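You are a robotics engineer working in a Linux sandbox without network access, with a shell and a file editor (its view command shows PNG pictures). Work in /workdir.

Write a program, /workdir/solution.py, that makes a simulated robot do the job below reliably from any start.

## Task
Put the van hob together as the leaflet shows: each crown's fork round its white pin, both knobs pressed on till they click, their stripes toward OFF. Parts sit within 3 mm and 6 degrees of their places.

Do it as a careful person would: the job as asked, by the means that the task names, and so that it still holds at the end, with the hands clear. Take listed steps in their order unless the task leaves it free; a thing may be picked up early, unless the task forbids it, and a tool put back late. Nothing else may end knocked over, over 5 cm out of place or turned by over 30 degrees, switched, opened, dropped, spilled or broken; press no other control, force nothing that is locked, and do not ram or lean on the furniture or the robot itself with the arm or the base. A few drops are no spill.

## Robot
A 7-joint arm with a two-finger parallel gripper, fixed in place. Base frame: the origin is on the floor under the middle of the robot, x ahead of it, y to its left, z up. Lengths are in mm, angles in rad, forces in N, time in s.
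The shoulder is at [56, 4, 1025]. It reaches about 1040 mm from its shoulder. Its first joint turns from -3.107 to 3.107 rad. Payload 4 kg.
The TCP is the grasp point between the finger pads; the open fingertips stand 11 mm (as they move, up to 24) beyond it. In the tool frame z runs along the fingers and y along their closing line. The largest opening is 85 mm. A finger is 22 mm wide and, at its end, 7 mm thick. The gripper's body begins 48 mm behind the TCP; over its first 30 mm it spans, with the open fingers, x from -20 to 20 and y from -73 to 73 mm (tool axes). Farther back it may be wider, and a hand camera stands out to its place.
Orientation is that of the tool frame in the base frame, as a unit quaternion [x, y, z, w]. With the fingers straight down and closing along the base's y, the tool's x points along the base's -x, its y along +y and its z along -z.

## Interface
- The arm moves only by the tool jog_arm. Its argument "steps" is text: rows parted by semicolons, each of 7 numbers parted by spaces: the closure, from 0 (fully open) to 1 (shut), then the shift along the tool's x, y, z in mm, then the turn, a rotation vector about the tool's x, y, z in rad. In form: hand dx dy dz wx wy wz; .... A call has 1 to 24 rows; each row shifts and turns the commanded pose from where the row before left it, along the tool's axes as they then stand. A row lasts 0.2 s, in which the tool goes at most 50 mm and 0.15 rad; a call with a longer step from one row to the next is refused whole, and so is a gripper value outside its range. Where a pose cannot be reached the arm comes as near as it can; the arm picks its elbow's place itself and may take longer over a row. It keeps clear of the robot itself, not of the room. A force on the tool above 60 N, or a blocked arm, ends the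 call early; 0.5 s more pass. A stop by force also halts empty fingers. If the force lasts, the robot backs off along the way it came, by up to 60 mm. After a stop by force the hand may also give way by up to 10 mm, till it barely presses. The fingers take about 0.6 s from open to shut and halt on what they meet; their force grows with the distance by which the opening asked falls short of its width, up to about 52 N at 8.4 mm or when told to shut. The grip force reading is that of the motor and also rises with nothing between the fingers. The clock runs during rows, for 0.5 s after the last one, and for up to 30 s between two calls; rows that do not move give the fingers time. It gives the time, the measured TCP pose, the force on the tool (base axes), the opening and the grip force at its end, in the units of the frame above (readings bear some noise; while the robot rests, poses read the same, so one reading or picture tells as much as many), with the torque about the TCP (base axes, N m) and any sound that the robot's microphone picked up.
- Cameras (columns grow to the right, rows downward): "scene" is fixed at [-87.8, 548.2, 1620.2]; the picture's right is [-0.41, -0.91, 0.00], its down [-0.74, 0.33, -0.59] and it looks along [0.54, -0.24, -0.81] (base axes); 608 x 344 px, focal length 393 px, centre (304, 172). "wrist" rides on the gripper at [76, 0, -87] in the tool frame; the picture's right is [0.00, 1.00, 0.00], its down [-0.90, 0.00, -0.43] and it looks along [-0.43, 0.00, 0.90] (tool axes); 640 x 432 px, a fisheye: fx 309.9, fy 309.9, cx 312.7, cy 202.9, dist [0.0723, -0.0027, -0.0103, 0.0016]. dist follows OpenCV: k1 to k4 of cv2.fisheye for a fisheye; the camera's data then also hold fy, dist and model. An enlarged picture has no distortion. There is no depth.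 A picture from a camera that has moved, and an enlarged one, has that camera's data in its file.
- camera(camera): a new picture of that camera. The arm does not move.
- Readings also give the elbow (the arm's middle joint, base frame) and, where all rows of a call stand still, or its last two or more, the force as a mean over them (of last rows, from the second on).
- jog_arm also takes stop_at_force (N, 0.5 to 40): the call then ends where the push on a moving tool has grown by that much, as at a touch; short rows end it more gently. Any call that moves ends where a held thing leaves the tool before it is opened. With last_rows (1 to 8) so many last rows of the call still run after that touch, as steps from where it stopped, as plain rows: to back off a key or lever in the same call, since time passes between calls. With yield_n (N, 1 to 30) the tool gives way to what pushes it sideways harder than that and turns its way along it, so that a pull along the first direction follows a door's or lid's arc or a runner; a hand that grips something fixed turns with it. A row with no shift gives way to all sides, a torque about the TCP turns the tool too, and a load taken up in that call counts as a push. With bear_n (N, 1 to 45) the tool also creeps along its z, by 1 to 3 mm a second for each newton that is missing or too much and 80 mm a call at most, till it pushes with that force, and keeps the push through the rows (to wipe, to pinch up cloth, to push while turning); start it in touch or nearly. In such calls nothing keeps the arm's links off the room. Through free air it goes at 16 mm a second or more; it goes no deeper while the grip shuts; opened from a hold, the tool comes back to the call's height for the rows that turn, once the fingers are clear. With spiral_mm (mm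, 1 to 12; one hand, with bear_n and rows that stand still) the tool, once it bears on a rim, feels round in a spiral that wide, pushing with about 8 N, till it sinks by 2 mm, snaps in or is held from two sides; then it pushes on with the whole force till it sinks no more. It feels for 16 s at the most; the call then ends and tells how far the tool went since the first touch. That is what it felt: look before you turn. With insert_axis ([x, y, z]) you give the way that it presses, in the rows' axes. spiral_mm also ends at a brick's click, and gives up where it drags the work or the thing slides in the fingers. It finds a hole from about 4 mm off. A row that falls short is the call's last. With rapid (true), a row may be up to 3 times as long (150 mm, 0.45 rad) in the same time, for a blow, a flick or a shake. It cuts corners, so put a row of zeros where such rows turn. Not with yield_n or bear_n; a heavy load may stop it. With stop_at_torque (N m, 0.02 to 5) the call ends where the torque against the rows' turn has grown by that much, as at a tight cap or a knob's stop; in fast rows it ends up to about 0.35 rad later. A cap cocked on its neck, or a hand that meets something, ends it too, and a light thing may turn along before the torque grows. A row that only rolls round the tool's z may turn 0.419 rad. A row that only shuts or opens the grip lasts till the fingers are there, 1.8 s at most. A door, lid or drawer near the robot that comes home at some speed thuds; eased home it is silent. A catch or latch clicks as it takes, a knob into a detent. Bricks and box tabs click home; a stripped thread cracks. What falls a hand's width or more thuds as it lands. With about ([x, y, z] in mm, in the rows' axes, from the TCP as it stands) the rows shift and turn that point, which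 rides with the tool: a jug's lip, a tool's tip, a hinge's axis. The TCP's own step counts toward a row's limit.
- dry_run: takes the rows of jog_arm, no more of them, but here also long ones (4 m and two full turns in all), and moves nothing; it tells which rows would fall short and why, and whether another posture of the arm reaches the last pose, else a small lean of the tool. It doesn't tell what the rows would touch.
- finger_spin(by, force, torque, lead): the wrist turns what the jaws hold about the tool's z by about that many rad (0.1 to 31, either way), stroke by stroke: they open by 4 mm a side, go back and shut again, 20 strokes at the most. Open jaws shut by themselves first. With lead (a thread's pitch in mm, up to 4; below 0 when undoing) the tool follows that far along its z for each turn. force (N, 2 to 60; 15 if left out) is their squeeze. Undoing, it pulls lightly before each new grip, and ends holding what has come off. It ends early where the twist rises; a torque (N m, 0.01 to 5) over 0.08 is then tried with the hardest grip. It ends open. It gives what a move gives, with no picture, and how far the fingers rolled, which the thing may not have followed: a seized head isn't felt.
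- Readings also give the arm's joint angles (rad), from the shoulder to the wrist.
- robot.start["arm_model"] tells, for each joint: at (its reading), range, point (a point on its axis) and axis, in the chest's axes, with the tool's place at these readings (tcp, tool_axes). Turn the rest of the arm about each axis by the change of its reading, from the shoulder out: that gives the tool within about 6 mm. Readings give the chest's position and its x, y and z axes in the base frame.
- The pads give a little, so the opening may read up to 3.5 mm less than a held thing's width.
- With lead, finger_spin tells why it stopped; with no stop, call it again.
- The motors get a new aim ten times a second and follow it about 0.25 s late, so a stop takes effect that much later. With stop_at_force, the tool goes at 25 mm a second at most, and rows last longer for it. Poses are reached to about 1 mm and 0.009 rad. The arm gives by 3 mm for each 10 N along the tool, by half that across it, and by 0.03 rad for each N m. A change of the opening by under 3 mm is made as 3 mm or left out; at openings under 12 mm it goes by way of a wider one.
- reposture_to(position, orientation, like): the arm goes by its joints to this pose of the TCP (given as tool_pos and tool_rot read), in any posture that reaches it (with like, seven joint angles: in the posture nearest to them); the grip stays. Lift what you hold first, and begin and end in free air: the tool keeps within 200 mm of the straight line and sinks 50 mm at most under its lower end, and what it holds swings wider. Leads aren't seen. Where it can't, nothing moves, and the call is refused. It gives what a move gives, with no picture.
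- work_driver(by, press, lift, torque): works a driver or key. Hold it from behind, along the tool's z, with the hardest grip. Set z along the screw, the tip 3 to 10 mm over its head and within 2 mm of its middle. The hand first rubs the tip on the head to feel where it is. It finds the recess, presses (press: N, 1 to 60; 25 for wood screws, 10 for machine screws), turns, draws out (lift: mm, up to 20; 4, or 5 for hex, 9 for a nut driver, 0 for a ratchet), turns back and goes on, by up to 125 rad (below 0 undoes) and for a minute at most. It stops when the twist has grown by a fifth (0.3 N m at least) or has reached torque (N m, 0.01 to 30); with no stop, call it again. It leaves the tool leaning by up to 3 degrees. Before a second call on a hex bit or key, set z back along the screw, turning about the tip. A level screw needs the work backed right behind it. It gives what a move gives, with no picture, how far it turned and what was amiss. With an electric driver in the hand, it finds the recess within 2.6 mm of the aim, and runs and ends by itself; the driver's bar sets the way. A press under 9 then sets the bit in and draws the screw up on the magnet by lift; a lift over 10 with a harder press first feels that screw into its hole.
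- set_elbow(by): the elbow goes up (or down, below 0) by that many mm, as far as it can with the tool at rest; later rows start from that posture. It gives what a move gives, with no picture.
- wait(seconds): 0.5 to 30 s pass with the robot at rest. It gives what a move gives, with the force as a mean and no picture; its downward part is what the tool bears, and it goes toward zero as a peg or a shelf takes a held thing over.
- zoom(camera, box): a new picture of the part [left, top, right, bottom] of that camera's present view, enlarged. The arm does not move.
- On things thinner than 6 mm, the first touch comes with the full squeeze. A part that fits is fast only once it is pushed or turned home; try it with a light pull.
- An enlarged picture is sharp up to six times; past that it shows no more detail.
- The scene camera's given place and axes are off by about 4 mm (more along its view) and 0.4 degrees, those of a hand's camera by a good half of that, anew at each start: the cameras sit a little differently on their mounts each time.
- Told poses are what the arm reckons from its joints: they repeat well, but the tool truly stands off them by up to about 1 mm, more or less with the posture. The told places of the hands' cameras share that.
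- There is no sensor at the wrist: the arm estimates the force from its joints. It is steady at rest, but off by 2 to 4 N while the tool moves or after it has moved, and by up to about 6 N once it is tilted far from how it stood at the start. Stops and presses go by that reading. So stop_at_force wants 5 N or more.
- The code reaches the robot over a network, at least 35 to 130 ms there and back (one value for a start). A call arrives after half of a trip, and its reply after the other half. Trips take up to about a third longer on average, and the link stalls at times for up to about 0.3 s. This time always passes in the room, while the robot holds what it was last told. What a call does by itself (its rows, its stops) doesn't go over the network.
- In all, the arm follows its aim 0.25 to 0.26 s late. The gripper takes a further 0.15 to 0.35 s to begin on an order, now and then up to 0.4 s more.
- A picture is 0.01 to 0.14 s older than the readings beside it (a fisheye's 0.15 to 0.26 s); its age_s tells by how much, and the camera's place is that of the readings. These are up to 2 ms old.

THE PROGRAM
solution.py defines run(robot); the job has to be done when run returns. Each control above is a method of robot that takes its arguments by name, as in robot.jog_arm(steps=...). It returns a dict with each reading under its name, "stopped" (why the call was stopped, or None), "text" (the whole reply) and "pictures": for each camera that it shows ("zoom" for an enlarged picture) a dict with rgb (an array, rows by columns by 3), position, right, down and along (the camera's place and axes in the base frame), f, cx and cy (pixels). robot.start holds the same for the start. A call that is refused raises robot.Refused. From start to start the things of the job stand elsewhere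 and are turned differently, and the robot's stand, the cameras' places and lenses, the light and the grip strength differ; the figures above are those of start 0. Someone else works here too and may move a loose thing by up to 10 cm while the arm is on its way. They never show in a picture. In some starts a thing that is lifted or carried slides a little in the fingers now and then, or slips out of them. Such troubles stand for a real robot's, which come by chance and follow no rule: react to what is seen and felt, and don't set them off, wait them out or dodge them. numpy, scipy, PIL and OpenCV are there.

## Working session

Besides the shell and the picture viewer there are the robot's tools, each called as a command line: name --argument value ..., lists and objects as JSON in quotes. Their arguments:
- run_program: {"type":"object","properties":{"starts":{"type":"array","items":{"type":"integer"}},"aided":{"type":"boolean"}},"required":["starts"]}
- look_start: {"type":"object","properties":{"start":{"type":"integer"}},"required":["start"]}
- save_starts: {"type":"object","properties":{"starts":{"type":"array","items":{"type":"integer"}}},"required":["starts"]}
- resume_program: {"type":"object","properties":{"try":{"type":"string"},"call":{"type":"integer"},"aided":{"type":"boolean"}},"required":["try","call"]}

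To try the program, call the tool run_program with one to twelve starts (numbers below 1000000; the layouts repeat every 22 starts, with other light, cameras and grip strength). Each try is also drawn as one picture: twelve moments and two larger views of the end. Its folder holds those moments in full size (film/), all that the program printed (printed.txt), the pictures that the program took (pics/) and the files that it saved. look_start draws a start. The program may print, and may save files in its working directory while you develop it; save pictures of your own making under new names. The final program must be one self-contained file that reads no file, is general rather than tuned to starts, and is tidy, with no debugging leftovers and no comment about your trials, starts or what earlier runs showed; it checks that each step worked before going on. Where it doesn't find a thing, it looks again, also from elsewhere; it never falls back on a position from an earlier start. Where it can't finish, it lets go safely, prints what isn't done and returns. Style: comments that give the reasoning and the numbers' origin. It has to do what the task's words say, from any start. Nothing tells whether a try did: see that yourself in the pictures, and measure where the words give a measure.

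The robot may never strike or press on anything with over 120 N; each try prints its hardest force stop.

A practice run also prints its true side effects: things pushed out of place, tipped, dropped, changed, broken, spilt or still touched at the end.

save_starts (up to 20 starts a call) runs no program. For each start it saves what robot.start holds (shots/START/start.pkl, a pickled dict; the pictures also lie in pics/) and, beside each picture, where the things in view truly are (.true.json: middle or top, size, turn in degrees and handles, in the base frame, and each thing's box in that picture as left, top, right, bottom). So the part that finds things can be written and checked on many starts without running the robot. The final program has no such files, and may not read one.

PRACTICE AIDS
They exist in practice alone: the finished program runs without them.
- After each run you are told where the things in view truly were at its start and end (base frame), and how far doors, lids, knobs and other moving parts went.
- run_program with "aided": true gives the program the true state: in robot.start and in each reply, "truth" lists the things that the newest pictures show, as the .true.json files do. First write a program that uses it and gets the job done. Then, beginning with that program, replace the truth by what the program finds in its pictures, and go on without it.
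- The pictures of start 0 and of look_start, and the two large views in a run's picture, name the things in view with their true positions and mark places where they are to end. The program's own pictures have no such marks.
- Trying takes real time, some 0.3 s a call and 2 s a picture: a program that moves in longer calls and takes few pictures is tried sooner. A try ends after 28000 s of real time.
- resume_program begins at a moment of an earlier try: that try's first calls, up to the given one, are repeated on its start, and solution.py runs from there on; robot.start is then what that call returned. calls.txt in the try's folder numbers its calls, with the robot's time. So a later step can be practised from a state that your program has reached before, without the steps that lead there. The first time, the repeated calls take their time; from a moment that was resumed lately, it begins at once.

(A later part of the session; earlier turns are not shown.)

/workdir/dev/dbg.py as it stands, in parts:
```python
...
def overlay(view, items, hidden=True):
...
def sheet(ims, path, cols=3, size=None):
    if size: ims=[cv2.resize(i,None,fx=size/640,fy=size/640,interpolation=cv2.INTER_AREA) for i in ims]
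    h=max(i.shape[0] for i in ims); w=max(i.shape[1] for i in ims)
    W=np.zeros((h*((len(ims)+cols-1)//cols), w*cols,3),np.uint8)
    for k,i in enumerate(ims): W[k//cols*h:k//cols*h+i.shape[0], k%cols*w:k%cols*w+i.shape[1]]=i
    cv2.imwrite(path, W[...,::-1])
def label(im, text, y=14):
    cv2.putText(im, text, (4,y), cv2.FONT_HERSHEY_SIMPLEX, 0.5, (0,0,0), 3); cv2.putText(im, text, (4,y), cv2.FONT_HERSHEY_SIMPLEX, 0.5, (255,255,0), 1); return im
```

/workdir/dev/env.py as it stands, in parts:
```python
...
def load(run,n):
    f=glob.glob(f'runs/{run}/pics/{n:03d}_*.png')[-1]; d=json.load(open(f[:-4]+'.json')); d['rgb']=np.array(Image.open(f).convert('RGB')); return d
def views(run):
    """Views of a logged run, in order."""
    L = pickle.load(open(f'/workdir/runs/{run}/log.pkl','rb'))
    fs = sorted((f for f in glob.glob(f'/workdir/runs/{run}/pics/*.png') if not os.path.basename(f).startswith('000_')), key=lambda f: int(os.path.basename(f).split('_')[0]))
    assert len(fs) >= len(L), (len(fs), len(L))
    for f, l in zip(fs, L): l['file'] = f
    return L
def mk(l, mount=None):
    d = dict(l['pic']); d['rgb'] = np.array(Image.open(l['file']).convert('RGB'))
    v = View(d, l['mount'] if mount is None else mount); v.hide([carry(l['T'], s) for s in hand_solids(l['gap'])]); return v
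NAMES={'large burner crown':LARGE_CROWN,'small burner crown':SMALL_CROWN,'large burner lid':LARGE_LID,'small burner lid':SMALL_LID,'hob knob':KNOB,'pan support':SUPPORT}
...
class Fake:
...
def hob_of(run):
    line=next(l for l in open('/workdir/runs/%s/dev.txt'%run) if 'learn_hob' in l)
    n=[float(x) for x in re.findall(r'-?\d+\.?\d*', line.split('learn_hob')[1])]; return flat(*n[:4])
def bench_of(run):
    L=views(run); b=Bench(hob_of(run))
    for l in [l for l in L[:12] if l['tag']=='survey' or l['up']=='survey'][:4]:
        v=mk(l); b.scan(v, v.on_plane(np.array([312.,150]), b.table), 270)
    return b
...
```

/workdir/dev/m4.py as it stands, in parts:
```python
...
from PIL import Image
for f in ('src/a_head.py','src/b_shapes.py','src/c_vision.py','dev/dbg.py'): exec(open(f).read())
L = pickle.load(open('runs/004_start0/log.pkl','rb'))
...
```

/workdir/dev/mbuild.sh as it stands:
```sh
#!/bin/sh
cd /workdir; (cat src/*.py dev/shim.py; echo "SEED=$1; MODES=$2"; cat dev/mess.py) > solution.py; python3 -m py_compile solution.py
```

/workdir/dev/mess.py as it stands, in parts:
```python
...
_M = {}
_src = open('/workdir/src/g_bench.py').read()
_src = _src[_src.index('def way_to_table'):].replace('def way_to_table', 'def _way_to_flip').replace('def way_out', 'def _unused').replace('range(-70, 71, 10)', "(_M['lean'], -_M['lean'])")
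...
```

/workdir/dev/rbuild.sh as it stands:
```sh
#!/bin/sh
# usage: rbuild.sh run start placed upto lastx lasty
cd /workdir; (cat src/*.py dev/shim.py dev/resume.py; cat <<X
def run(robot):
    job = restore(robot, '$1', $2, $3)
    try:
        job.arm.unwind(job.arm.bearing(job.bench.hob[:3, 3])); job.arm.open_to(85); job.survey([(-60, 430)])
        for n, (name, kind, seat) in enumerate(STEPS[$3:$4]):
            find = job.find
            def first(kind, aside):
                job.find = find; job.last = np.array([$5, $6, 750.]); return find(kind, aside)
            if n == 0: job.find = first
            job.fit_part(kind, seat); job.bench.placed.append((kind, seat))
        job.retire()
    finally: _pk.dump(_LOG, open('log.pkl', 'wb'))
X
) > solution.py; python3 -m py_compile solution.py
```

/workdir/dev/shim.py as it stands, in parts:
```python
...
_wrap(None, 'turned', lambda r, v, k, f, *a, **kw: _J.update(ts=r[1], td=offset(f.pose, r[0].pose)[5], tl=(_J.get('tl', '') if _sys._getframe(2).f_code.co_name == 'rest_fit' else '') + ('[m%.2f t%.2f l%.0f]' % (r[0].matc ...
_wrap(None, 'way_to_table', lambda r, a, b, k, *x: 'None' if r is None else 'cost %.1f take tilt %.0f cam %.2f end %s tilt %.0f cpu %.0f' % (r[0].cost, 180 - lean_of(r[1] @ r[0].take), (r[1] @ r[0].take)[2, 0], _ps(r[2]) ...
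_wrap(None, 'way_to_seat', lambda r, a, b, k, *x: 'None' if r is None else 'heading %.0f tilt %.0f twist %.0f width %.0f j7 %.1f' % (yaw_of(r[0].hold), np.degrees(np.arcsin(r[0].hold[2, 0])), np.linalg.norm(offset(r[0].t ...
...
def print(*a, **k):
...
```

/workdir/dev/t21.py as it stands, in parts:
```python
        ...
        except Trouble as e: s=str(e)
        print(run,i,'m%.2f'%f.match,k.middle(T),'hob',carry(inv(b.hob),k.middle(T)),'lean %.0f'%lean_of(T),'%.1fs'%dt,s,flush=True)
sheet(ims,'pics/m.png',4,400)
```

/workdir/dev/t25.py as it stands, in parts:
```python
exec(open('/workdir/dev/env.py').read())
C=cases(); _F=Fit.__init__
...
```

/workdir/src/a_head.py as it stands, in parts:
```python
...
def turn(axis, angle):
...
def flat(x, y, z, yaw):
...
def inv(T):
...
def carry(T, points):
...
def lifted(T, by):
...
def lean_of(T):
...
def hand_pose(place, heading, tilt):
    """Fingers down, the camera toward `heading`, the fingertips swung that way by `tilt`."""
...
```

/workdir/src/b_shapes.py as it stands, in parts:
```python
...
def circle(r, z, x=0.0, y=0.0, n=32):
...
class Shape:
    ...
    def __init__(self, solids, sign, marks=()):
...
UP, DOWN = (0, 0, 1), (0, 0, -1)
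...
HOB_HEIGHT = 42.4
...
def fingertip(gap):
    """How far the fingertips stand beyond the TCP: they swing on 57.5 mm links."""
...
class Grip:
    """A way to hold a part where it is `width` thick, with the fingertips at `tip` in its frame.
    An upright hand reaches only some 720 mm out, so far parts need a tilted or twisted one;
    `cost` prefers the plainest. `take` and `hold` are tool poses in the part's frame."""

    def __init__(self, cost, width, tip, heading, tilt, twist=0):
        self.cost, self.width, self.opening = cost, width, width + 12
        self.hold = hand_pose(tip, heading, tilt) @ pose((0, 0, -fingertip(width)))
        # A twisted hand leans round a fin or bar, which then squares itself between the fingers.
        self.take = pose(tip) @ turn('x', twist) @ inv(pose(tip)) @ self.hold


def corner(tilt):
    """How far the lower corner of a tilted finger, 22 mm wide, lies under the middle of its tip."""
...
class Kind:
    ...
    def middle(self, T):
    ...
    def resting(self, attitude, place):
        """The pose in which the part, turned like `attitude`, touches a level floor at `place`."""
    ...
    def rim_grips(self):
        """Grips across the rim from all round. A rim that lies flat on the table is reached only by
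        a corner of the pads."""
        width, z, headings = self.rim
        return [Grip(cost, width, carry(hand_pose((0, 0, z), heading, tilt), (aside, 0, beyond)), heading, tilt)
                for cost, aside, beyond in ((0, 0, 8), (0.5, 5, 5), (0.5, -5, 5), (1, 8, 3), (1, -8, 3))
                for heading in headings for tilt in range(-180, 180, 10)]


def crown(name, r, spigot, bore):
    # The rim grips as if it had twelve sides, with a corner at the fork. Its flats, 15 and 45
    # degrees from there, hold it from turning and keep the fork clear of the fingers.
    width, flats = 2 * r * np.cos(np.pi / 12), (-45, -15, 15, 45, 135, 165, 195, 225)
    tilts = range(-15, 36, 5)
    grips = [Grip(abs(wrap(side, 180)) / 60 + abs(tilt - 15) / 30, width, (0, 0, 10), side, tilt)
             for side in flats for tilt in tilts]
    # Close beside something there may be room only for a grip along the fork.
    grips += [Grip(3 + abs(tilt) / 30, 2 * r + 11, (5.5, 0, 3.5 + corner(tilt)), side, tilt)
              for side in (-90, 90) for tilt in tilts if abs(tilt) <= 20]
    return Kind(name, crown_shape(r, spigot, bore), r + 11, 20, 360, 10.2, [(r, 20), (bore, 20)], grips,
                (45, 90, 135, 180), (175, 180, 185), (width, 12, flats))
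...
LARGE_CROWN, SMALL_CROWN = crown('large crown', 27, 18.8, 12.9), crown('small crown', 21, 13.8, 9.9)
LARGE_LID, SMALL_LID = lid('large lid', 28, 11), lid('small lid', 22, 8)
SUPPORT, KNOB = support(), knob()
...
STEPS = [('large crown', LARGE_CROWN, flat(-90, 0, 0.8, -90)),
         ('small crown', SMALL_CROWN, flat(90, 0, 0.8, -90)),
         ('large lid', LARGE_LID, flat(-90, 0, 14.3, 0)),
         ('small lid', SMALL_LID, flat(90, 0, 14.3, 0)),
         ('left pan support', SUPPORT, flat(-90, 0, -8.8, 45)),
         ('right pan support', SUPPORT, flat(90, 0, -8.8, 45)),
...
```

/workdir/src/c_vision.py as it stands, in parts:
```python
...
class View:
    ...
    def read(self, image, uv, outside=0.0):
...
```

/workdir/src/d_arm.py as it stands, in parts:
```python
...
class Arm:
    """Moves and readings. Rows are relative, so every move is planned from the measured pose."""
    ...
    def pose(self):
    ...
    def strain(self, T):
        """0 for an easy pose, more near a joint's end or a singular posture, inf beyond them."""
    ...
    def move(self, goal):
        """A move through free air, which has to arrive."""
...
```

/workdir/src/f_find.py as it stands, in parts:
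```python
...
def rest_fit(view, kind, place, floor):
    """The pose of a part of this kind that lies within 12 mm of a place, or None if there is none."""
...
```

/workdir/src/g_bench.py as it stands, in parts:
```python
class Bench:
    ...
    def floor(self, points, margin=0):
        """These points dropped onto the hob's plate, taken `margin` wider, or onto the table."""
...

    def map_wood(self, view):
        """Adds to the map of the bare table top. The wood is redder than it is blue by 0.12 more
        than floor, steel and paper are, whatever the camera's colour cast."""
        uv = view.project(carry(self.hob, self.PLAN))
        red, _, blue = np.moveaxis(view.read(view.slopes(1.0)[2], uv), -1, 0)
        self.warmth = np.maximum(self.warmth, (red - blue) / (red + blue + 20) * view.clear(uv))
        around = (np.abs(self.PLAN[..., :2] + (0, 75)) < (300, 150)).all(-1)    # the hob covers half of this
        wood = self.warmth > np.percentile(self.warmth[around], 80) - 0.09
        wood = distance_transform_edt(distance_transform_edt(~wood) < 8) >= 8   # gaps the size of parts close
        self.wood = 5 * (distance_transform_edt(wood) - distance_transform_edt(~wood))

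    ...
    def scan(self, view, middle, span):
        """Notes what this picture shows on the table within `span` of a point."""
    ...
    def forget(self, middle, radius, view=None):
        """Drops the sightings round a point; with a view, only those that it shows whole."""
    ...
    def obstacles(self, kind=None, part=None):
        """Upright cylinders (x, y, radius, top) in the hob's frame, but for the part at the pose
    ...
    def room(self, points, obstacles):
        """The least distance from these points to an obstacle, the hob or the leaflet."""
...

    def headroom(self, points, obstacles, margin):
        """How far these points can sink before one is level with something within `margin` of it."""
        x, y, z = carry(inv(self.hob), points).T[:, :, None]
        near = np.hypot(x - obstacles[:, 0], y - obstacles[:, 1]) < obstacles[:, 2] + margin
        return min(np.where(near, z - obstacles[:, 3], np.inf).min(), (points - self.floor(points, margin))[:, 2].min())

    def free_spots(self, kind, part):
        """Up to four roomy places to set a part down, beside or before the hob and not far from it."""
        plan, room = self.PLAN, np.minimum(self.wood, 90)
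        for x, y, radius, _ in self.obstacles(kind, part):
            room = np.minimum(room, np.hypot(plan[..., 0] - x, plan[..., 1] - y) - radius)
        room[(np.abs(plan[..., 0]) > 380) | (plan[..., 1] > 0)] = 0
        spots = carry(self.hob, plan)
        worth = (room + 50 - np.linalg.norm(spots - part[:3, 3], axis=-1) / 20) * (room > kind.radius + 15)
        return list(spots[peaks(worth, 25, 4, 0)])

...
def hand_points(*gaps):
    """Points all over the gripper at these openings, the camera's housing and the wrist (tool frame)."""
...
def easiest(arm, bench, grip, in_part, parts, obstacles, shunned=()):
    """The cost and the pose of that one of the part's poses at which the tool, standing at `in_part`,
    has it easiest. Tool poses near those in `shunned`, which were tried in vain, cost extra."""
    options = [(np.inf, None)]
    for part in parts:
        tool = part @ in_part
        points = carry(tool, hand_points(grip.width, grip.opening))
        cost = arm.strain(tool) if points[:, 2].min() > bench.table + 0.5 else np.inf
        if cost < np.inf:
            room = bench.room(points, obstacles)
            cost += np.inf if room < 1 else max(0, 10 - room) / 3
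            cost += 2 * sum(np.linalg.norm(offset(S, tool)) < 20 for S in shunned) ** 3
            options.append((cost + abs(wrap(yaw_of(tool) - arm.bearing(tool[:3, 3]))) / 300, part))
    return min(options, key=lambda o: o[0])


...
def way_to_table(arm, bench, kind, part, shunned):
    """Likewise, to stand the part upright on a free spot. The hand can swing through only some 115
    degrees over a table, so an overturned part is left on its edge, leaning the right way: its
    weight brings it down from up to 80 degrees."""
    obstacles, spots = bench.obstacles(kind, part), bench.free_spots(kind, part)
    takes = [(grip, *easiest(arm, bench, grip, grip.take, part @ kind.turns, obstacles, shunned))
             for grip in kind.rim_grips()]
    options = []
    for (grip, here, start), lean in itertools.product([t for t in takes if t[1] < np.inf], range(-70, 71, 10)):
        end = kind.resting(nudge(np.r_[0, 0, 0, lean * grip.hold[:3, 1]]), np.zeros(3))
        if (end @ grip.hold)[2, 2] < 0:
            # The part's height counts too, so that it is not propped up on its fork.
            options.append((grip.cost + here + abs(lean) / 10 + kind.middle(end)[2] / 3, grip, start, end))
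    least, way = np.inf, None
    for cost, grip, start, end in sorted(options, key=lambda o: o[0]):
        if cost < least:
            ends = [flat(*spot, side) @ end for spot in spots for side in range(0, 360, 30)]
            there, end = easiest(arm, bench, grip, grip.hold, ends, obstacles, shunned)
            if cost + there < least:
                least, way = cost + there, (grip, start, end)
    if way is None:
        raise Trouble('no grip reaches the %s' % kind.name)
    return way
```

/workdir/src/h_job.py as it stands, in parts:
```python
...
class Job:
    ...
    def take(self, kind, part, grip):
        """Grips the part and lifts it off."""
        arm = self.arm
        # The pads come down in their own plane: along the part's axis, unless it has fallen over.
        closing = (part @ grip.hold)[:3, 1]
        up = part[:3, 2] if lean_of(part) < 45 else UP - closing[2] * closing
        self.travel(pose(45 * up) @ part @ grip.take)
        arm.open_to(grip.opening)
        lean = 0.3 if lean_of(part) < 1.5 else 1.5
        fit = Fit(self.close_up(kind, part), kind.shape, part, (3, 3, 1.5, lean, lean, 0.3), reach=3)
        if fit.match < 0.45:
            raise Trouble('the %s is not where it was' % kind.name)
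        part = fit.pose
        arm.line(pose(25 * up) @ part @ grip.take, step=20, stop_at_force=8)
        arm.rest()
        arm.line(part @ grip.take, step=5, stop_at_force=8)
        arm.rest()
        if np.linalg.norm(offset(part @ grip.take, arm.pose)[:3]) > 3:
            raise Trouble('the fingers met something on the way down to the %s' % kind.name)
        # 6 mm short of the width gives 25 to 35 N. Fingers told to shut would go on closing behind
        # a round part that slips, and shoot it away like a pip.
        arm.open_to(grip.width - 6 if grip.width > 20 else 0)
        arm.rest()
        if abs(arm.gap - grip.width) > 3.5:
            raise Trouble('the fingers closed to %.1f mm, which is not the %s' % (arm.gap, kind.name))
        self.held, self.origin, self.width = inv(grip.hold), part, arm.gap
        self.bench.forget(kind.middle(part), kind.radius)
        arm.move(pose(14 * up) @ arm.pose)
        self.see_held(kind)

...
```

View /workdir/pics/m.png

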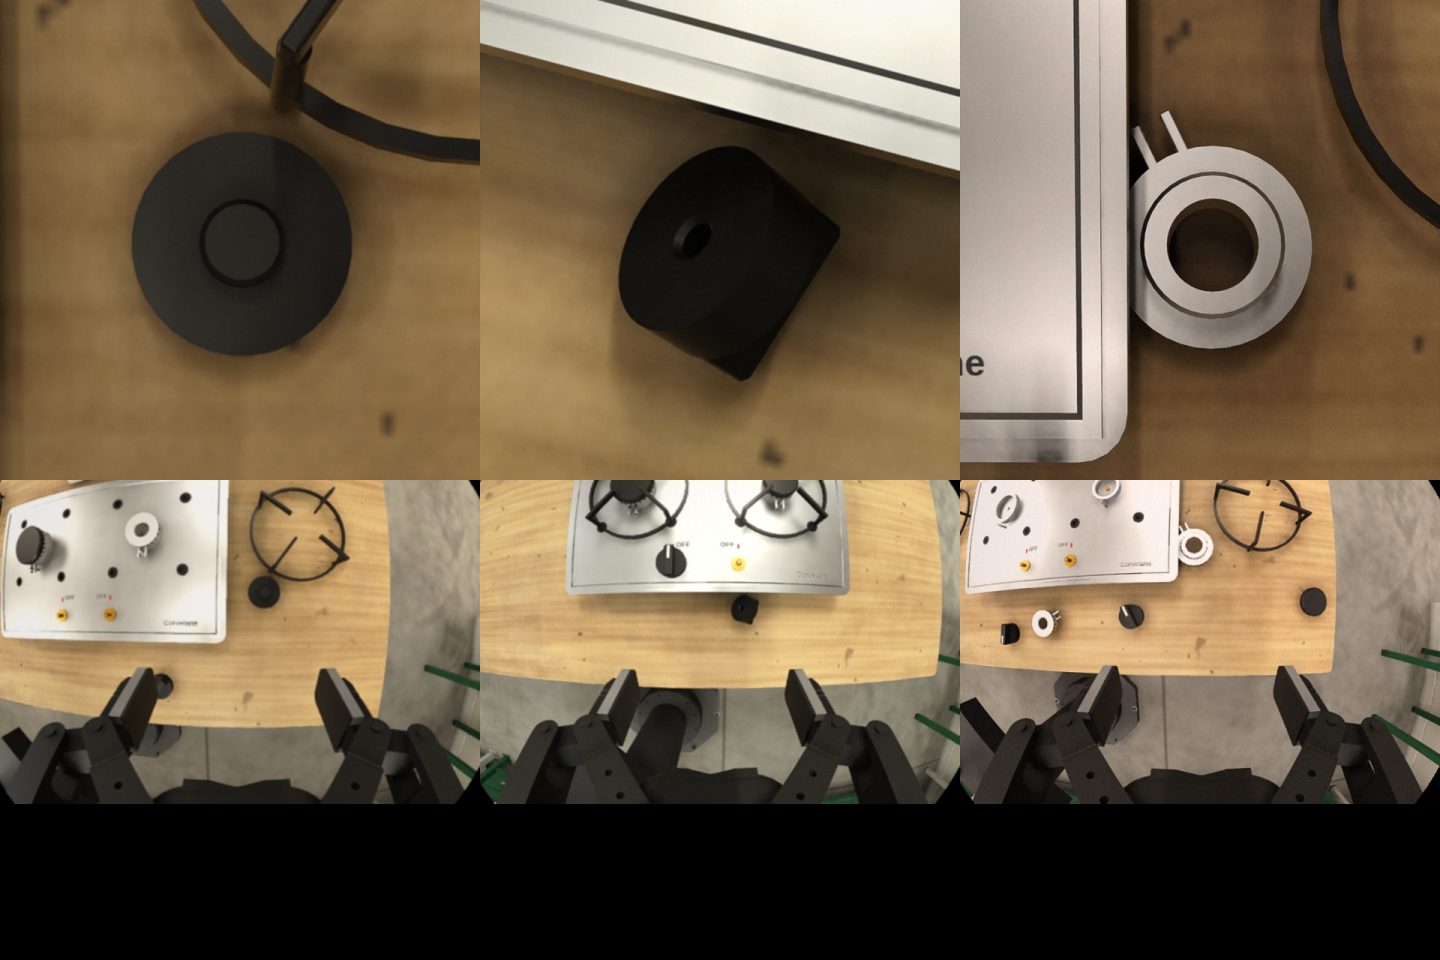

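```bash
cd /workdir && python3 - <<'E'
def sub(f, a, b):
    s=open(f).read(); assert s.count(a)==1,(f,a,s.count(a)); open(f,'w').write(s.replace(a,b))
sub('src/g_bench.py', """    weight brings it down from up to 80 degrees.\"\"\"
""", """    weight brings it down from up to 80 degrees. From a tight spot it is first taken out as it lies.\"\"\"
""")
sub('src/g_bench.py', """    options = []
    for (grip, here, start), lean in itertools.product([t for t in takes if t[1] < np.inf], range(-70, 71, 10)):
""", """    takes = [take for take in takes if take[1] < np.inf]
    options = [(grip.cost + here + 30, grip, start, kind.resting(pose(axes=start[:3, :3]), np.zeros(3)))
               for grip, here, start in takes]
    for (grip, here, start), lean in itertools.product(takes, range(-70, 71, 10)):
""")
E
cat > dev/t26.py <<'E'
exec(open('/workdir/dev/env.py').read())
import time
for s,k,n in (2,SMALL_LID,3),(3,KNOB,7),(10,LARGE_CROWN,0):
    run='019_start%d'%s; L=views(run); txt=open('runs/%s/dev.txt'%run).read(); txt=txt[:txt.index('TROUBLE in way_to_table')]
    i,p=re.findall(r'rest_fit .* v(\d+) at \(([-\d,]+)\)',txt)[-1]; w=int(re.findall(r'fallen_sightings v(\d+)',txt)[-1])
    b=bench_of(run); arm=Arm(Fake(s)); p=b.floor(np.array(p.split(','),float)); b.placed=[(kk,S) for _,kk,S in STEPS[:n]]
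    v=mk(L[w]); b.forget(p,1e4 if k is KNOB else 160,None if k is KNOB else v); b.scan(v,p,220)
    T=rest_fit(mk(L[int(i)]),k,p,b.floor); print(k.name,carry(inv(b.hob),k.middle(T)))
    t=time.time()
    try: g,st,en=way_to_table(arm,b,k,T,[]); print('  cost',g.cost,'take tilt %.0f'%(180-lean_of(st@g.take)),'room %.1f'%b.room(carry(st@g.take,hand_points(g.width,g.opening)),b.obstacles(k,T)),'end',en[:3,3],'lean %.0f'%lean_of(en),'%.1fs'%(time.time()-t))
    except Trouble as e:
        ob=b.obstacles(k,T); R=[]
        for g in k.rim_grips():
          for P in T@k.turns:
            tool=P@g.take; pts=carry(tool,hand_points(g.width,g.opening))
            if pts[:,2].min()>b.table+0.5 and arm.strain(tool)<np.inf: R.append((round(float(b.room(pts,ob)),1),g.cost,round(180-lean_of(tool))))
        print('  ',e,sorted(R)[-5:],ob[6:].round())
E
python3 dev/t26.py
```

```text
small lid [239.45 -71.38 -35.33]
  cost 1 take tilt 10 room 2.0 end [715.36 -40.53 755.57] lean 180 0.2s
knob [  55.47 -157.26  -29.4 ]
   no grip reaches the knob [(-4.5, 1, 33), (-4.5, 1, 33), (-4.3, 1, 58), (-4.2, 1, 41), (-3.3, 1, 67)] [[ -90.    0.   38.   21.]
 [  90.    0.   32.   21.]
 [ -90.    0.   28.   28.]
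 [  90.    0.   22.   28.]
 [ -90.    0.   69.   40.]
 [  90.    0.   69.   40.]
 [ -40. -101.   18.   28.]]
large crown [210.6  -81.63 -32.35]
   no grip reaches the large crown [(-4.4, 0.5, 10), (-3.3, 1, 0), (-3.3, 1, 0), (-2.0, 1, 10), (-2.0, 1, 10)] [[ 393. -157.   22.  -28.]
 [ 306.  -17.   69.    7.]
 [-327. -211.   28.  -28.]
 [-313.   41.   69.    7.]
 [-109. -207.   18.  -16.]
 [ -25. -189.   32.  -22.]
 [ 120. -182.   18.  -16.]]
```

```bash
cd /workdir && python3 - <<'E'
def sub(f, a, b):
    s=open(f).read(); assert s.count(a)==1,(f,a,s.count(a)); open(f,'w').write(s.replace(a,b))
sub('src/b_shapes.py', """                for heading in headings for tilt in range(-180, 180, 10)]
""", '''                for heading in headings for tilt in range(-180, 180, 10)]

    def crude_grips(self, part):
        """Grips from above on the part at this pose, across whatever then lies between the pads."""
        foot, grips = np.r_[self.middle(part)[:2], carry(part, self.points)[:, 2].min()], []
        for side, aside in itertools.product(range(0, 360, 15), (0, 7, -7)):
            level = inv(part) @ flat(*foot, side)
            x, y, _ = carry(inv(level), self.points).T
            y = y[np.abs(x - aside) < 11]
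            for tilt in range(-20, 41, 10) if np.ptp(y) < 70 else ():
                tip = aside, (y.min() + y.max()) / 2, 3 + corner(tilt)
                grips.append(Grip(abs(aside) / 7 + abs(tilt) / 30, np.ptp(y), tip, 0, tilt, frame=level))
        return grips
''')
sub('src/b_shapes.py', """    def __init__(self, cost, width, tip, heading, tilt, twist=0):
        self.cost, self.width, self.opening = cost, width, width + 12
        self.hold = hand_pose(tip, heading, tilt) @ pose((0, 0, -fingertip(width)))
        # A twisted hand leans round a fin or bar, which then squares itself between the fingers.
        self.take = pose(tip) @ turn('x', twist) @ inv(pose(tip)) @ self.hold
""", """    def __init__(self, cost, width, tip, heading, tilt, twist=0, frame=np.eye(4)):
        self.cost, self.width, self.opening = cost, width, width + 12
        hand = hand_pose((0, 0, 0), heading, tilt) @ pose((0, 0, -fingertip(width)))
        self.hold = frame @ pose(tip) @ hand
        # A twisted hand leans round a fin or bar, which then squares itself between the fingers.
        self.take = frame @ pose(tip) @ turn('x', twist) @ hand
""")
sub('src/b_shapes.py', '''"""A way to hold a part where it is `width` thick, with the fingertips at `tip` in its frame.
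''', '''"""A way to hold a part where it is `width` thick, with the fingertips at `tip` in a `frame` on it.
''')
sub('src/g_bench.py', """    takes = [take for take in takes if take[1] < np.inf]
    options = [(grip.cost + here + 30, grip, start, kind.resting(pose(axes=start[:3, :3]), np.zeros(3)))
               for grip, here, start in takes]
    for (grip, here, start), lean in itertools.product(takes, range(-70, 71, 10)):
""", """    options = [(30 + grip.cost + easiest(arm, bench, grip, grip.take, [part], obstacles, shunned)[0],
                grip, part, kind.resting(pose(axes=part[:3, :3]), np.zeros(3))) for grip in kind.crude_grips(part)]
    for (grip, here, start), lean in itertools.product([t for t in takes if t[1] < np.inf], range(-70, 71, 10)):
""")
sub('src/g_bench.py', "carry(tool, hand_points(grip.width, grip.opening))", "carry(tool, hand_points(round(grip.width), round(grip.opening)))")
sub('src/g_bench.py', """    def map_wood(self, view):""", '''    def from_under_plate(self, points):
        """The least level shift that leaves none of these points under the hob's plate, which overhangs."""
        shifts = np.vstack([circle(r, 0, n=12) for r in range(0, 31, 5)])
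        return next((d for d in shifts if (points - self.floor(points + d, 1))[:, 2].min() > -5), np.zeros(3))

    def map_wood(self, view):''')
sub('src/h_job.py', """        closing = (part @ grip.hold)[:3, 1]
        up = part[:3, 2] if lean_of(part) < 45 else UP - closing[2] * closing
""", """        up, closing = part[:3, 2] if lean_of(part) < 45 else np.array(UP), (part @ grip.hold)[:3, 1]
        up = up - up @ closing * closing
""")
sub('src/h_job.py', """        arm.move(pose(14 * up) @ arm.pose)
""", """        arm.move(pose(14 * up + self.bench.from_under_plate(carry(part, kind.points) + 14 * up)) @ arm.pose)
""")
E
python3 dev/t26.py; python3 dev/t21.py | grep -v start27;  grep -m1 -A3 "MESS" runs/019_start10/dev.txt | cut -c1-100; grep "back_off" runs/019_start2/dev.txt | sed -n 6p; grep "back_off" runs/019_start3/dev.txt | sed -n 9p
```

```text
small lid [239.45 -71.38 -35.33]
  cost 0.3333333333333333 take tilt 10 room 1.6 end [359.99 488.56 755.57] lean 180 0.4s
knob [  55.47 -157.26  -29.4 ]
  cost 1.0 take tilt 0 room 9.3 end [517.53 136.62 761.88] lean 131 0.8s
large crown [210.6  -81.63 -32.35]
  cost 1.0 take tilt 0 room 1.9 end [314.19 441.56 760.15] lean 180 0.4s
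015_start1 14 m0.94 [638.84  65.67 752.09] hob [ 215.33 -141.54  -31.31] lean 0 0.3s seat cost 0.9 tilt 5
015_start1 23 m0.94 [638.67  65.79 751.71] hob [ 215.13 -141.57  -31.69] lean 0 0.4s seat cost 0.9 tilt 5
015_start14 28 m0.81 [376.04 321.38 756.17] hob [-151.86 -146.61  -26.33] lean 38 6.4s no grip reaches the small crown
015_start14 56 m0.80 [375.93 321.25 756.17] hob [-151.84 -146.77  -26.33] lean 38 6.5s no grip reaches the small crown
015_start14 58 m0.81 [375.99 321.05 756.17] hob [-151.67 -146.87  -26.33] lean 38 6.4s no grip reaches the small crown
  81.7 #### MESS edge large crown dropped at [706.19  -5.16 794.12]
  83.4 PRINT Trying again: mess.
  86.4 back_off done at [705.4  -6.5 875.2]
 100.3 fallen_sightings v13 round [706.  -5. 740.]: (746,42) (826,-133) (842,54) (850,-21) (850,86) 
 846.5 back_off done at [746.2  55.2 872.7]
1199.5 back_off done at [496.2 216.4 881.6]
```

```bash
cd /workdir && grep " 86.4 s" runs/019_start10/calls.txt; grep " 846.5 s" runs/019_start2/calls.txt; grep " 1199.5 s" runs/019_start3/calls.txt; dev/rbuild.sh 019_start10 10 0 1 706 -5
```

```text
57 86.4 s jog_arm
402 846.5 s jog_arm
654 1199.5 s jog_arm
```

resume_program --try "019_start10" --call 57

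```text
start 10: the program ran to its end; ended at 521 s after 169 calls; force stops 0; side effects: none; picture: runs/020_start10/film.png
truly, at the start (base frame, mm): large burner crown middle [718.0, -52.0, 750.0], turned -22.0 degrees; large burner lid middle [278.0, 329.0, 747.0], turned 111.0 degrees; small burner crown middle [512.0, 129.0, 750.0], turned 71.0 degrees; small burner lid middle [825.0, -141.0, 747.0], turned -110.0 degrees; pan support middle [466.0, 498.0, 764.0], turned 173.0 degrees; pan support middle [863.0, 19.0, 764.0], turned 166.0 degrees; hob knob middle [435.0, 178.0, 753.0], turned 126.0 degrees; hob knob middle [614.0, 35.0, 753.0], turned -19.0 degrees
truly, at the end (base frame, mm): large burner crown middle [590.0, 307.0, 793.0], turned -46.0 degrees; large burner lid middle [278.0, 329.0, 747.0], turned 111.0 degrees; small burner crown middle [512.0, 129.0, 750.0], turned 71.0 degrees; small burner lid middle [825.0, -141.0, 747.0], turned -110.0 degrees; pan support middle [466.0, 498.0, 764.0], turned 173.0 degrees; pan support middle [864.0, 19.0, 764.0], turned 167.0 degrees; hob knob middle [435.0, 178.0, 753.0], turned 126.0 degrees; hob knob middle [614.0, 35.0, 753.0], turned -19.0 degrees; van hob middle [640.0, 230.0, 771.0], turned -45.0 degrees
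Trying again: the arm stopped: stopped in row 10: the held thing left the tool; the commanded pose is now the measured one.
Trying again: the large crown is not where it was.
```

```bash
cd /workdir && dev/rbuild.sh 019_start2 2 3 4 746 55
```

```text
(no output)
```

resume_program --try "019_start2" --call 402

```text
start 2: the program ran to its end; ended at 1207 s after 167 calls; force stops 0; side effects: leisure nut tipped; leisure nut was pushed out of place; picture: runs/021_start2/film.png
truly, at the start (base frame, mm): large burner crown middle [743.0, -29.0, 750.0], turned 134.0 degrees; large burner lid middle [478.0, 159.0, 747.0], turned -13.0 degrees; small burner crown middle [236.0, 366.0, 750.0], turned 173.0 degrees; small burner lid middle [791.0, -125.0, 747.0], turned -14.0 degrees; pan support middle [501.0, 558.0, 764.0], turned -56.0 degrees; pan support middle [869.0, 54.0, 764.0], turned 54.0 degrees; hob knob middle [411.0, 393.0, 753.0], turned 68.0 degrees; hob knob middle [579.0, 36.0, 753.0], turned 96.0 degrees; van hob middle [640.0, 230.0, 771.0], turned -45.0 degrees
truly, at the end (base frame, mm): large burner crown middle [590.0, 307.0, 793.0], turned -44.0 degrees; large burner lid middle [594.0, 311.0, 804.0], turned -150.0 degrees; small burner crown middle [717.0, 180.0, 793.0], turned -46.0 degrees; small burner lid middle [722.0, 184.0, 804.0], turned -123.0 degrees; pan support middle [501.0, 558.0, 764.0], turned -56.0 degrees; pan support middle [869.0, 54.0, 764.0], turned 54.0 degrees; hob knob middle [411.0, 393.0, 753.0], turned 68.0 degrees; hob knob middle [579.0, 36.0, 753.0], turned 96.0 degrees; van hob middle [640.0, 230.0, 771.0], turned -45.0 degrees
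Trying again: the fingers met something on the way down to the small lid.
```

```bash
cd /workdir && dev/rbuild.sh 019_start3 3 7 8 496 216
```

```text
(no output)
```

resume_program --try "019_start3" --call 654

```text
start 3: the program ran to its end; ended at 1514 s after 151 calls; force stops 0; side effects: none; picture: runs/022_start3/film.png
truly, at the start (base frame, mm): large burner crown middle [401.0, 206.0, 750.0], turned -58.0 degrees; large burner lid middle [322.0, 475.0, 747.0], turned 122.0 degrees; small burner crown middle [283.0, 329.0, 750.0], turned 9.0 degrees; small burner lid middle [727.0, -55.0, 747.0], turned -126.0 degrees; pan support middle [412.0, 594.0, 764.0], turned 72.0 degrees; pan support middle [832.0, 134.0, 764.0], turned -13.0 degrees; hob knob middle [347.0, 269.0, 753.0], turned -35.0 degrees; hob knob middle [593.0, 63.0, 753.0], turned -37.0 degrees; terminal thumb nut middle [168.0, 610.0, 751.0], turned -45.0 degrees; terminal thumb nut middle [129.0, 649.0, 751.0], turned -45.0 degrees; terminal thumb nut middle [211.0, 652.0, 751.0], turned -45.0 degrees; terminal thumb nut middle [171.0, 692.0, 751.0], turned -45.0 degrees; copper cell link middle [71.0, 707.0, 746.0], turned -49.0 degrees; terminal thumb nut middle [253.0, 694.0, 751.0], turned -45.0 degrees; terminal thumb nut middle [213.0, 734.0, 751.0], turned -45.0 degrees; copper cell link middle [113.0, 750.0, 746.0], turned -44.0 degrees
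truly, at the end (base frame, mm): large burner crown middle [519.0, 378.0, 793.0], turned -44.0 degrees; large burner lid middle [524.0, 382.0, 804.0], turned 177.0 degrees; small burner crown middle [647.0, 251.0, 793.0], turned -45.0 degrees; small burner lid middle [650.0, 255.0, 804.0], turned -144.0 degrees; pan support middle [524.0, 382.0, 798.0], turned -45.0 degrees; pan support middle [652.0, 255.0, 798.0], turned -45.0 degrees; hob knob middle [544.0, 219.0, 797.0], turned -45.0 degrees; hob knob middle [487.0, 275.0, 797.0], turned -45.0 degrees; van hob middle [569.0, 301.0, 771.0], turned -45.0 degrees
```

```bash
cd /workdir && for r in runs/020_* runs/021_* runs/022_*; do echo $r; grep -v "see_seat\|convey\|lower\|survey\|fallen_s\|touch" $r/dev.txt | cut -c1-160; done
```

```text
runs/020_start10
 147.1 rest_fit large crown v5 at (746,43,740) [m0.34 t0.81 l0][m0.83 t0.86 l180] -> (749.9 41.8 760.2 y71.4 l179.9)
 147.1 way_to_seat None
 147.1 way_to_table cost 1.0 take tilt 0 cam -0.00 end (715.4 -41.4 760.2 y101.4 l179.9) tilt 0 cpu 31
 173.4 see_held v7 m0.91 n274 moved [ 0.22  0.09 -0.12  0.06 -0.15  0.88] turn 0.64 -0.0 fits 2
 173.4 take m0.75 d[ 0.17 -0.09 -0.03 -0.08 -0.31  0.18] gap 53.8 grip 28
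 186.8 set_down (715.4 -41.4 760.2 y101.4 l179.9)
 226.3 rest_fit large crown v9 at (715,-41,740) [m0.82 t0.85 l0][m0.88 t0.87 l180] -> (715.6 -41.5 760.1 y102.4 l179.9)
 226.3 way_to_seat None
 226.3 way_to_table cost 1.0 take tilt 40 cam -0.64 end (712.9 -50.5 765.2 y3.9 l70.0) tilt 70 cpu 62
 256.0 see_held v11 m0.94 n283 moved [-0.35 -0.28 -0.06  0.35  0.15  0.06] turn 0.86 -0.0 fits 2
 256.0 take m0.84 d[-0.08  0.38 -0.06 -0.26 -0.35 -0.05] gap 51.9 grip 28
 265.7    call jog_arm stopped in row 10: the held thing left the tool |  F [1.5, -3.1, 1.0] gap 45.2 at [712.3, -55.9, 787.6]
 265.7 TROUBLE in set_down the arm stopped: stopped in row 10: the held thing left the tool; the commanded pose is now the measured one
 265.7 PRINT Trying again: the arm stopped: stopped in row 10: the held thing left the tool; the commanded pose is now the measured one.
 268.8 back_off done at [711.6 -55.5 837.5]
 310.3 rest_fit large crown v13 at (760,0,740) [m0.76 t0.84 l0][m0.88 t0.87 l172] -> (759.4 -0.3 763.5 y4.9 l172.3)
 310.3 way_to_seat None
 310.3 way_to_table cost 0.0 take tilt 0 cam -0.00 end (314.0 440.2 763.5 y64.9 l172.3) tilt 0 cpu 90
 324.5 TROUBLE in take the large crown is not where it was
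 324.5 PRINT Trying again: the large crown is not where it was.
 327.8 back_off done at [760.4   0.1 857.6]
 366.9 rest_fit large crown v16 at (692,-23,740) [m0.32 t0.79 l0][m0.87 t0.87 l180] -> (689.8 -24.9 760.1 y3.1 l179.9)
 366.9 way_to_seat None
 366.9 way_to_table cost 1.0 take tilt 40 cam -0.64 end (695.3 -54.1 765.2 y146.1 l70.0) tilt 70 cpu 119
 395.9 see_held v18 m0.90 n271 moved [ 0.56 -0.17 -0.18  0.32 -0.26  0.28] turn 0.84 0.0 fits 2
 395.9 take m0.82 d[ 0.32 -0.11  0.3  -0.35  0.05  0.04] gap 51.9 grip 27
 413.2 set_down (695.3 -54.1 765.2 y146.1 l70.0)
 456.2 rest_fit large crown v20 at (694,-77,740) [m0.98 t0.81 l0] -> (694.6 -76.0 740.9 y61.8 l0.0)
 456.2 way_to_seat heading -165 tilt 5 twist 0 width 52 j7 -1.8
 477.0 see_held v22 m0.84 n252 moved [ 0.22 -0.11 -0.25  0.3  -0.2   0.69] turn 0.65 0.0 fits 2
 477.0 take m0.91 d[-0.15 -0.19 -0.78 -0.02 -0.09  0.04] gap 51.9 grip 28
 500.6 see_held v23 m0.85 n254 moved [-0.48  0.09 -0.44 -0.04 -0.33  0.  ] turn 0.72 -0.0 fits 2
 513.9 sits True v25 m0.65 turn 0.75 [ 0.11  0.12  0.05 -0.29 -0.02 -0.02]
 513.9 fit_part === done large crown cpu 143
runs/021_start2
 889.8 rest_fit small lid v5 at (890,11,741) [m0.09 t1.00 l0][m0.40 t1.00 l72] -> None
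 896.5 rest_fit small lid v6 at (794,187,783) [m0.05 t1.00 l0][m0.21 t1.00 l99] -> None
 902.7 rest_fit small lid v7 at (894,95,741) [m0.11 t1.00 l0][m0.38 t1.00 l59] -> None
 909.5 rest_fit small lid v8 at (654,43,741) [m0.04 t1.00 l0][m0.36 t1.00 l81] -> None
 915.0 rest_fit small lid v9 at (674,23,741) [m0.04 t1.00 l0][m0.36 t1.00 l81] -> None
 921.2 rest_fit small lid v10 at (790,103,741) [m0.04 t1.00 l0][m0.16 t1.00 l134] -> None
 927.4 rest_fit small lid v11 at (894,27,741) [m0.08 t1.00 l0][m0.39 t1.00 l70] -> None
 933.4 rest_fit small lid v12 at (778,31,741) [m0.52 t1.00 l0][m1.00 t1.00 l180] -> (777.1 29.8 755.6 y-150.0 l179.8)
 933.4 way_to_seat None
 933.4 way_to_table cost 0.3 take tilt 10 cam 0.17 end (360.0 488.6 755.6 y-120.0 l179.8) tilt 10 cpu 37
 954.4 see_held v14 m0.91 n273 moved [ 0.33  0.53  0.64 -0.23 -0.05  0.  ] turn 1.00 0.0 fits 1
 954.4 take m0.78 d[-0.51  0.19  0.07  0.09  0.22  0.04] gap 44.1 grip 28
 993.1 set_down (360.0 488.6 755.6 y-120.0 l179.8)
1015.4 rest_fit small lid v16 at (360,488,741) [m0.52 t1.00 l0][m1.00 t1.00 l180] -> (361.0 488.0 755.7 y150.0 l179.6)
1015.4 way_to_seat None
1015.4 way_to_table cost 1.0 take tilt 70 cam 0.94 end (307.4 444.6 760.1 y120.0 l70.0) tilt 40 cpu 49
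1032.9 TROUBLE in take the fingers met something on the way down to the small lid
1032.9 PRINT Trying again: the fingers met something on the way down to the small lid.
1036.7 back_off done at [346.7 492.2 826.3]
1067.8 rest_fit small lid v19 at (361,487,741) [m0.52 t1.00 l0][m1.00 t1.00 l180] -> (360.7 488.0 755.6 y-180.0 l179.6)
1067.8 way_to_seat None
1067.8 way_to_table cost 1.0 take tilt 40 cam -0.65 end (676.6 -11.0 760.1 y60.0 l70.0) tilt 70 cpu 60
1090.5 see_held v21 m0.81 n243 moved [ 0.67 -0.41  0.7   0.35  0.37 -0.  ] turn 1.00 0.0 fits 1
1090.5 take m0.73 d[-0.13  0.47  0.43 -0.01 -0.47 -0.02] gap 43.2 grip 31
1129.1 set_down (676.6 -11.0 760.1 y60.0 l70.0)
1155.7 rest_fit small lid v23 at (669,-27,741) [m0.91 t1.00 l0] -> (667.4 -28.8 741.3 y0.0 l0.0)
1155.7 way_to_seat heading 0 tilt 15 twist 0 width 44 j7 0.9
1172.8 see_held v25 m0.92 n277 moved [ 0.12  0.35 -0.23  0.28  0.06 -0.  ] turn 1.00 0.0 fits 1
1172.8 take m0.90 d[-0.22 -0.34  0.34 -0.01  0.03 -0.05] gap 44.1 grip 35
1187.8 see_held v26 m0.84 n252 moved [ 0.04  0.15 -0.3  -0.01  0.08 -0.  ] turn 1.00 0.0 fits 1
1200.6 sits True v28 m0.71 turn 1.00 [ 0.51 -0.62 -0.04  0.17 -0.68 -0.  ]
1200.6 fit_part === done small lid cpu 68
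runs/022_start3
1247.3 rest_fit knob v5 at (636,248,782) [m0.13 t0.04 l0][m0.77 t0.00 l165] -> (646.8 251.2 848.1 y170.8 l166.4)
1257.0 rest_fit knob v6 at (516,320,782) [m0.08 t0.43 l0][m0.39 t0.82 l129] -> None
1267.0 rest_fit knob v7 at (388,120,740) [m0.13 t0.31 l0][m0.30 t0.24 l89] -> None
1277.2 rest_fit knob v8 at (536,328,782) [m0.09 t0.05 l0][m0.35 t0.17 l92] -> None
1287.5 rest_fit knob v9 at (372,140,740) [m0.14 t0.28 l0][m0.51 t0.12 l80] -> None
1296.9 rest_fit knob v10 at (484,212,740) [m0.04 t0.03 l0][m0.30 t0.02 l86] -> None
1306.5 rest_fit knob v11 at (512,172,740) [m0.13 t0.07 l0][m0.95 t0.84 l131] -> (511.3 176.0 761.9 y-152.9 l130.8)
1306.5 way_to_seat None
1306.5 way_to_table cost 1.0 take tilt 0 cam -0.00 end (517.6 136.6 761.9 y177.1 l130.8) tilt 0 cpu 63
1330.7 see_held v13 m0.54 n163 moved [-0.77  1.33 -0.91  0.48 -6.07 -5.96] turn 0.19 -5.5 fits 5
1330.7 take m0.64 d[ 0.06  0.01  0.01  0.12 -0.32 -0.05] gap 35.2 grip 29
1341.6 set_down (517.6 136.6 761.9 y177.1 l130.8)
1367.2 rest_fit knob v15 at (517,128,740) [m0.15 t0.11 l0][m0.96 t0.86 l131] -> (518.7 137.4 761.9 y-2.9 l130.6)
1367.2 way_to_seat None
1367.2 way_to_table cost 0.5 take tilt 41 cam -0.65 end (605.4 41.0 746.6 y180.0 l20.0) tilt 70 cpu 83
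1396.1 see_held v17 m0.70 n209 moved [ 0.3   0.77 -0.32  0.94 -0.16 -0.57] turn 0.93 -0.5 fits 5
1396.1 take m0.60 d[-0.22 -0.28  0.22 -0.41 -0.12 -0.01] gap 36.0 grip 24
1412.6 set_down (605.4 41.0 746.6 y180.0 l20.0)
1442.2 rest_fit knob v19 at (610,41,740) [m0.96 t0.87 l0] -> (609.4 41.0 740.7 y-177.8 l0.2)
1442.2 way_to_seat heading 180 tilt 0 twist 0 width 12 j7 -0.0
1460.5 see_held v21 m0.92 n276 moved [-0.29  0.42 -0.36  0.   -0.84 -0.11] turn 0.84 0.0 fits 2
1460.5 take m0.96 d[-0.15  0.3  -0.29 -0.06 -0.07  0.07] gap 12.0 grip 49
1474.3 see_held v22 m0.86 n258 moved [ 0.59 -0.93  0.42 -0.04  0.08  0.18] turn 0.87 -0.0 fits 2
1497.7    call jog_arm  | heard: snap F [-13.3, -4.5, 40.8] gap 12.0 at [544.3, 218.3, 821.8]
1499.3 press True F [-7.0, -2.9, 21.4]
1503.7 sits True v24 m0.74 turn 0.91 [-0.08  0.05  0.33 -0.31 -0.44 -0.59]
1503.7 fit_part === done knob cpu 96
```

```bash
cd /workdir && python3 - <<'E'
exec(open('/workdir/dev/env.py').read())
L=views('021_start2'); sheet([label(overlay(mk(L[i]),[],False),'v%d t%.0f'%(i,L[i]['t'])) for i in (15,17,18)],'pics/m.png',3,500)
hob=hob_of('019_start2'); l=L[17]; P=carry(inv(hob)@lifted(l['T'],-45),hand_points(56)); low=P[P[:,2]<-42.4+25]; print('low hand points reach x',low[:,0].min())
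for s in range(20):
    T=[]
    for f in glob.glob('shots/%d/pics/*.true.json'%s):
        d=json.load(open(f)); T+=next(v for v in d.values() if isinstance(v,list) and (not v or isinstance(v[0],dict)))
    h=next((t for t in T if t['name']=='van hob'),None)
    if not h: print(s,'-',end='; '); continue
    H=flat(h['centre'][0],h['centre'][1],783,-45)@pose((0,25,0))
    o=[(round(carry(inv(H),t['centre'])[0]),t['name'][:14]) for t in T if t['name'] not in NAMES and 'hob' not in t['name']]
    p=[round(carry(inv(H),t['centre'])[0]) for t in T if t['name'] in NAMES]
    print(s,min(o,key=lambda a:abs(a[0])) if o else None,min(p),max(p),end='; ')
E
```

```text
low hand points reach x -544.4198300669918
0 -; 1 (-501, 'terminal thumb') -296 368; 2 None -382 358; 3 -; 4 None -309 356; 5 None -318 355; 6 -; 7 None -346 315; 8 None -393 389; 9 -; 10 -; 11 -; 12 None -403 368; 13 None -362 357; 14 None -383 392; 15 -; 16 None -364 431; 17 -; 18 (-502, 'terminal thumb') -397 368; 19 -; 
```

View /workdir/pics/m.png

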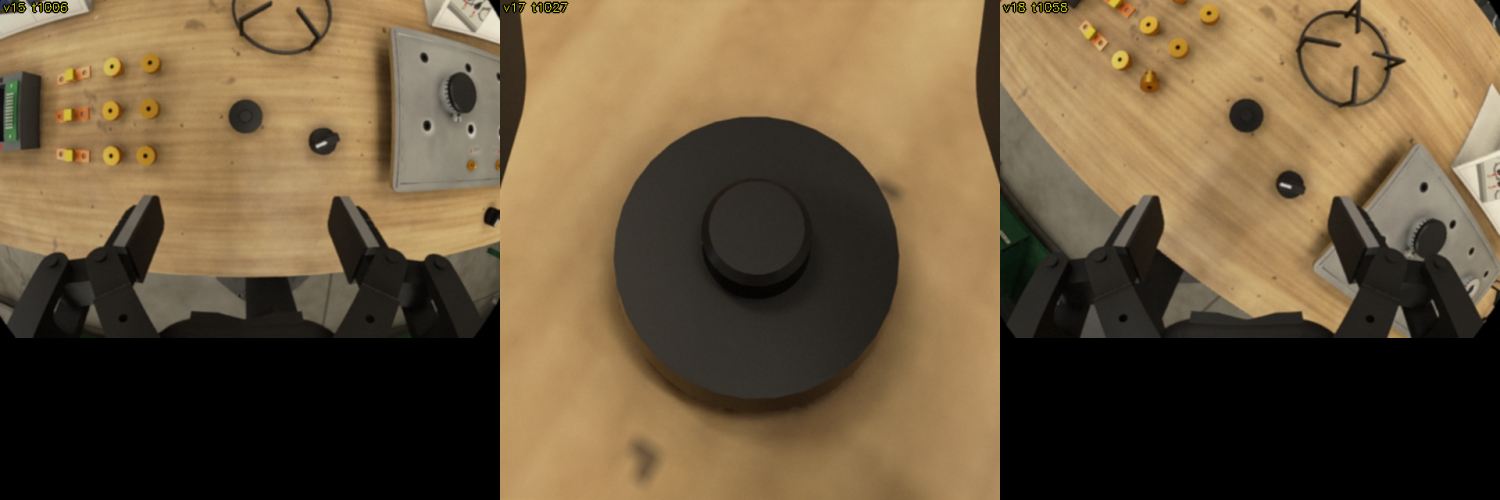

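```bash
cd /workdir && python3 - <<'E'
def sub(f, a, b):
    s=open(f).read(); assert s.count(a)==1,(f,a,s.count(a)); open(f,'w').write(s.replace(a,b))
sub('src/g_bench.py', '''    def headroom(self, points, obstacles, margin):''', '''    def over_other_work(self, points):
        """How far these points stay above the things of other jobs. Those stand from some 490 mm
        beside the hob on, the low ones nearest, and are taken as a slope that starts before them."""
        x, _, z = carry(inv(self.hob), points).T
        return (z + HOB_HEIGHT - 0.8 * (np.abs(x) - 460)).min()

    def headroom(self, points, obstacles, margin):''')
sub('src/g_bench.py', """        return min(np.where(near, z - obstacles[:, 3], np.inf).min(), (points - self.floor(points, margin))[:, 2].min())
""", """        return min(np.where(near, z - obstacles[:, 3], np.inf).min(), self.over_other_work(points),
                   (points - self.floor(points, margin))[:, 2].min())
""")
sub('src/g_bench.py', """            cost += np.inf if room < 1 else max(0, 10 - room) / 3
""", """            cost += np.inf if room < 1 else max(0, 10 - room) / 3 + max(0, -3 * bench.over_other_work(points))
""")
sub('src/g_bench.py', "room[(np.abs(plan[..., 0]) > 380)", "room[(np.abs(plan[..., 0]) > 330)")
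E
sed -n '/^def easiest/,$p' src/g_bench.py; dev/mbuild.sh 7 "['edge','edge','path','seat','flip','high']"
```

```text
def easiest(arm, bench, grip, in_part, parts, obstacles, shunned=()):
    """The cost and the pose of that one of the part's poses at which the tool, standing at `in_part`,
    has it easiest. Tool poses near those in `shunned`, which were tried in vain, cost extra."""
    options = [(np.inf, None)]
    for part in parts:
        tool = part @ in_part
        points = carry(tool, hand_points(round(grip.width), round(grip.opening)))
        cost = arm.strain(tool) if points[:, 2].min() > bench.table + 0.5 else np.inf
        if cost < np.inf:
            room = bench.room(points, obstacles)
            cost += np.inf if room < 1 else max(0, 10 - room) / 3 + max(0, -3 * bench.over_other_work(points))
            cost += 2 * sum(np.linalg.norm(offset(S, tool)) < 20 for S in shunned) ** 3
            options.append((cost + abs(wrap(yaw_of(tool) - arm.bearing(tool[:3, 3]))) / 300, part))
    return min(options, key=lambda o: o[0])


def way_to_seat(arm, bench, kind, part, seat, shunned):
    """The easiest grip that serves at the part's pose and at its seat, with these two poses, each
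    turned to the likeness that suits the grip best. None if there is no such grip."""
    by_part, by_seat = bench.obstacles(kind, part), bench.obstacles(kind, seat)
    least, way = 16, None       # as much as a grip costs that has failed twice
    for grip in kind.grips if lean_of(part) < 45 or kind is SUPPORT else ():
        if grip.cost < least:
            here, start = easiest(arm, bench, grip, grip.take, part @ kind.turns, by_part, shunned)
            there, end = easiest(arm, bench, grip, grip.hold, seat @ kind.turns, by_seat)
            if grip.cost + here + there < least:
                least, way = grip.cost + here + there, (grip, start, end)
    return way


def way_to_table(arm, bench, kind, part, shunned):
    """Likewise, to stand the part upright on a free spot. The hand can swing through only some 115
    degrees over a table, so an overturned part is left on its edge, leaning the right way: its
    weight brings it down from up to 80 degrees. From a tight spot it is first taken out as it lies."""
    obstacles, spots = bench.obstacles(kind, part), bench.free_spots(kind, part)
    takes = [(grip, *easiest(arm, bench, grip, grip.take, part @ kind.turns, obstacles, shunned))
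             for grip in kind.rim_grips()]
    options = [(30 + grip.cost + easiest(arm, bench, grip, grip.take, [part], obstacles, shunned)[0],
                grip, part, kind.resting(pose(axes=part[:3, :3]), np.zeros(3))) for grip in kind.crude_grips(part)]
    for (grip, here, start), lean in itertools.product([t for t in takes if t[1] < np.inf], range(-70, 71, 10)):
        end = kind.resting(nudge(np.r_[0, 0, 0, lean * grip.hold[:3, 1]]), np.zeros(3))
        if (end @ grip.hold)[2, 2] < 0:
            # The part's height counts too, so that it is not propped up on its fork.
            options.append((grip.cost + here + abs(lean) / 10 + kind.middle(end)[2] / 3, grip, start, end))
    least, way = np.inf, None
    for cost, grip, start, end in sorted(options, key=lambda o: o[0]):
        if cost < least:
            ends = [flat(*spot, side) @ end for spot in spots for side in range(0, 360, 30)]
            there, end = easiest(arm, bench, grip, grip.hold, ends, obstacles, shunned)
            if cost + there < least:
                least, way = cost + there, (grip, start, end)
    if way is None:
        raise Trouble('no grip reaches the %s' % kind.name)
    return way
```

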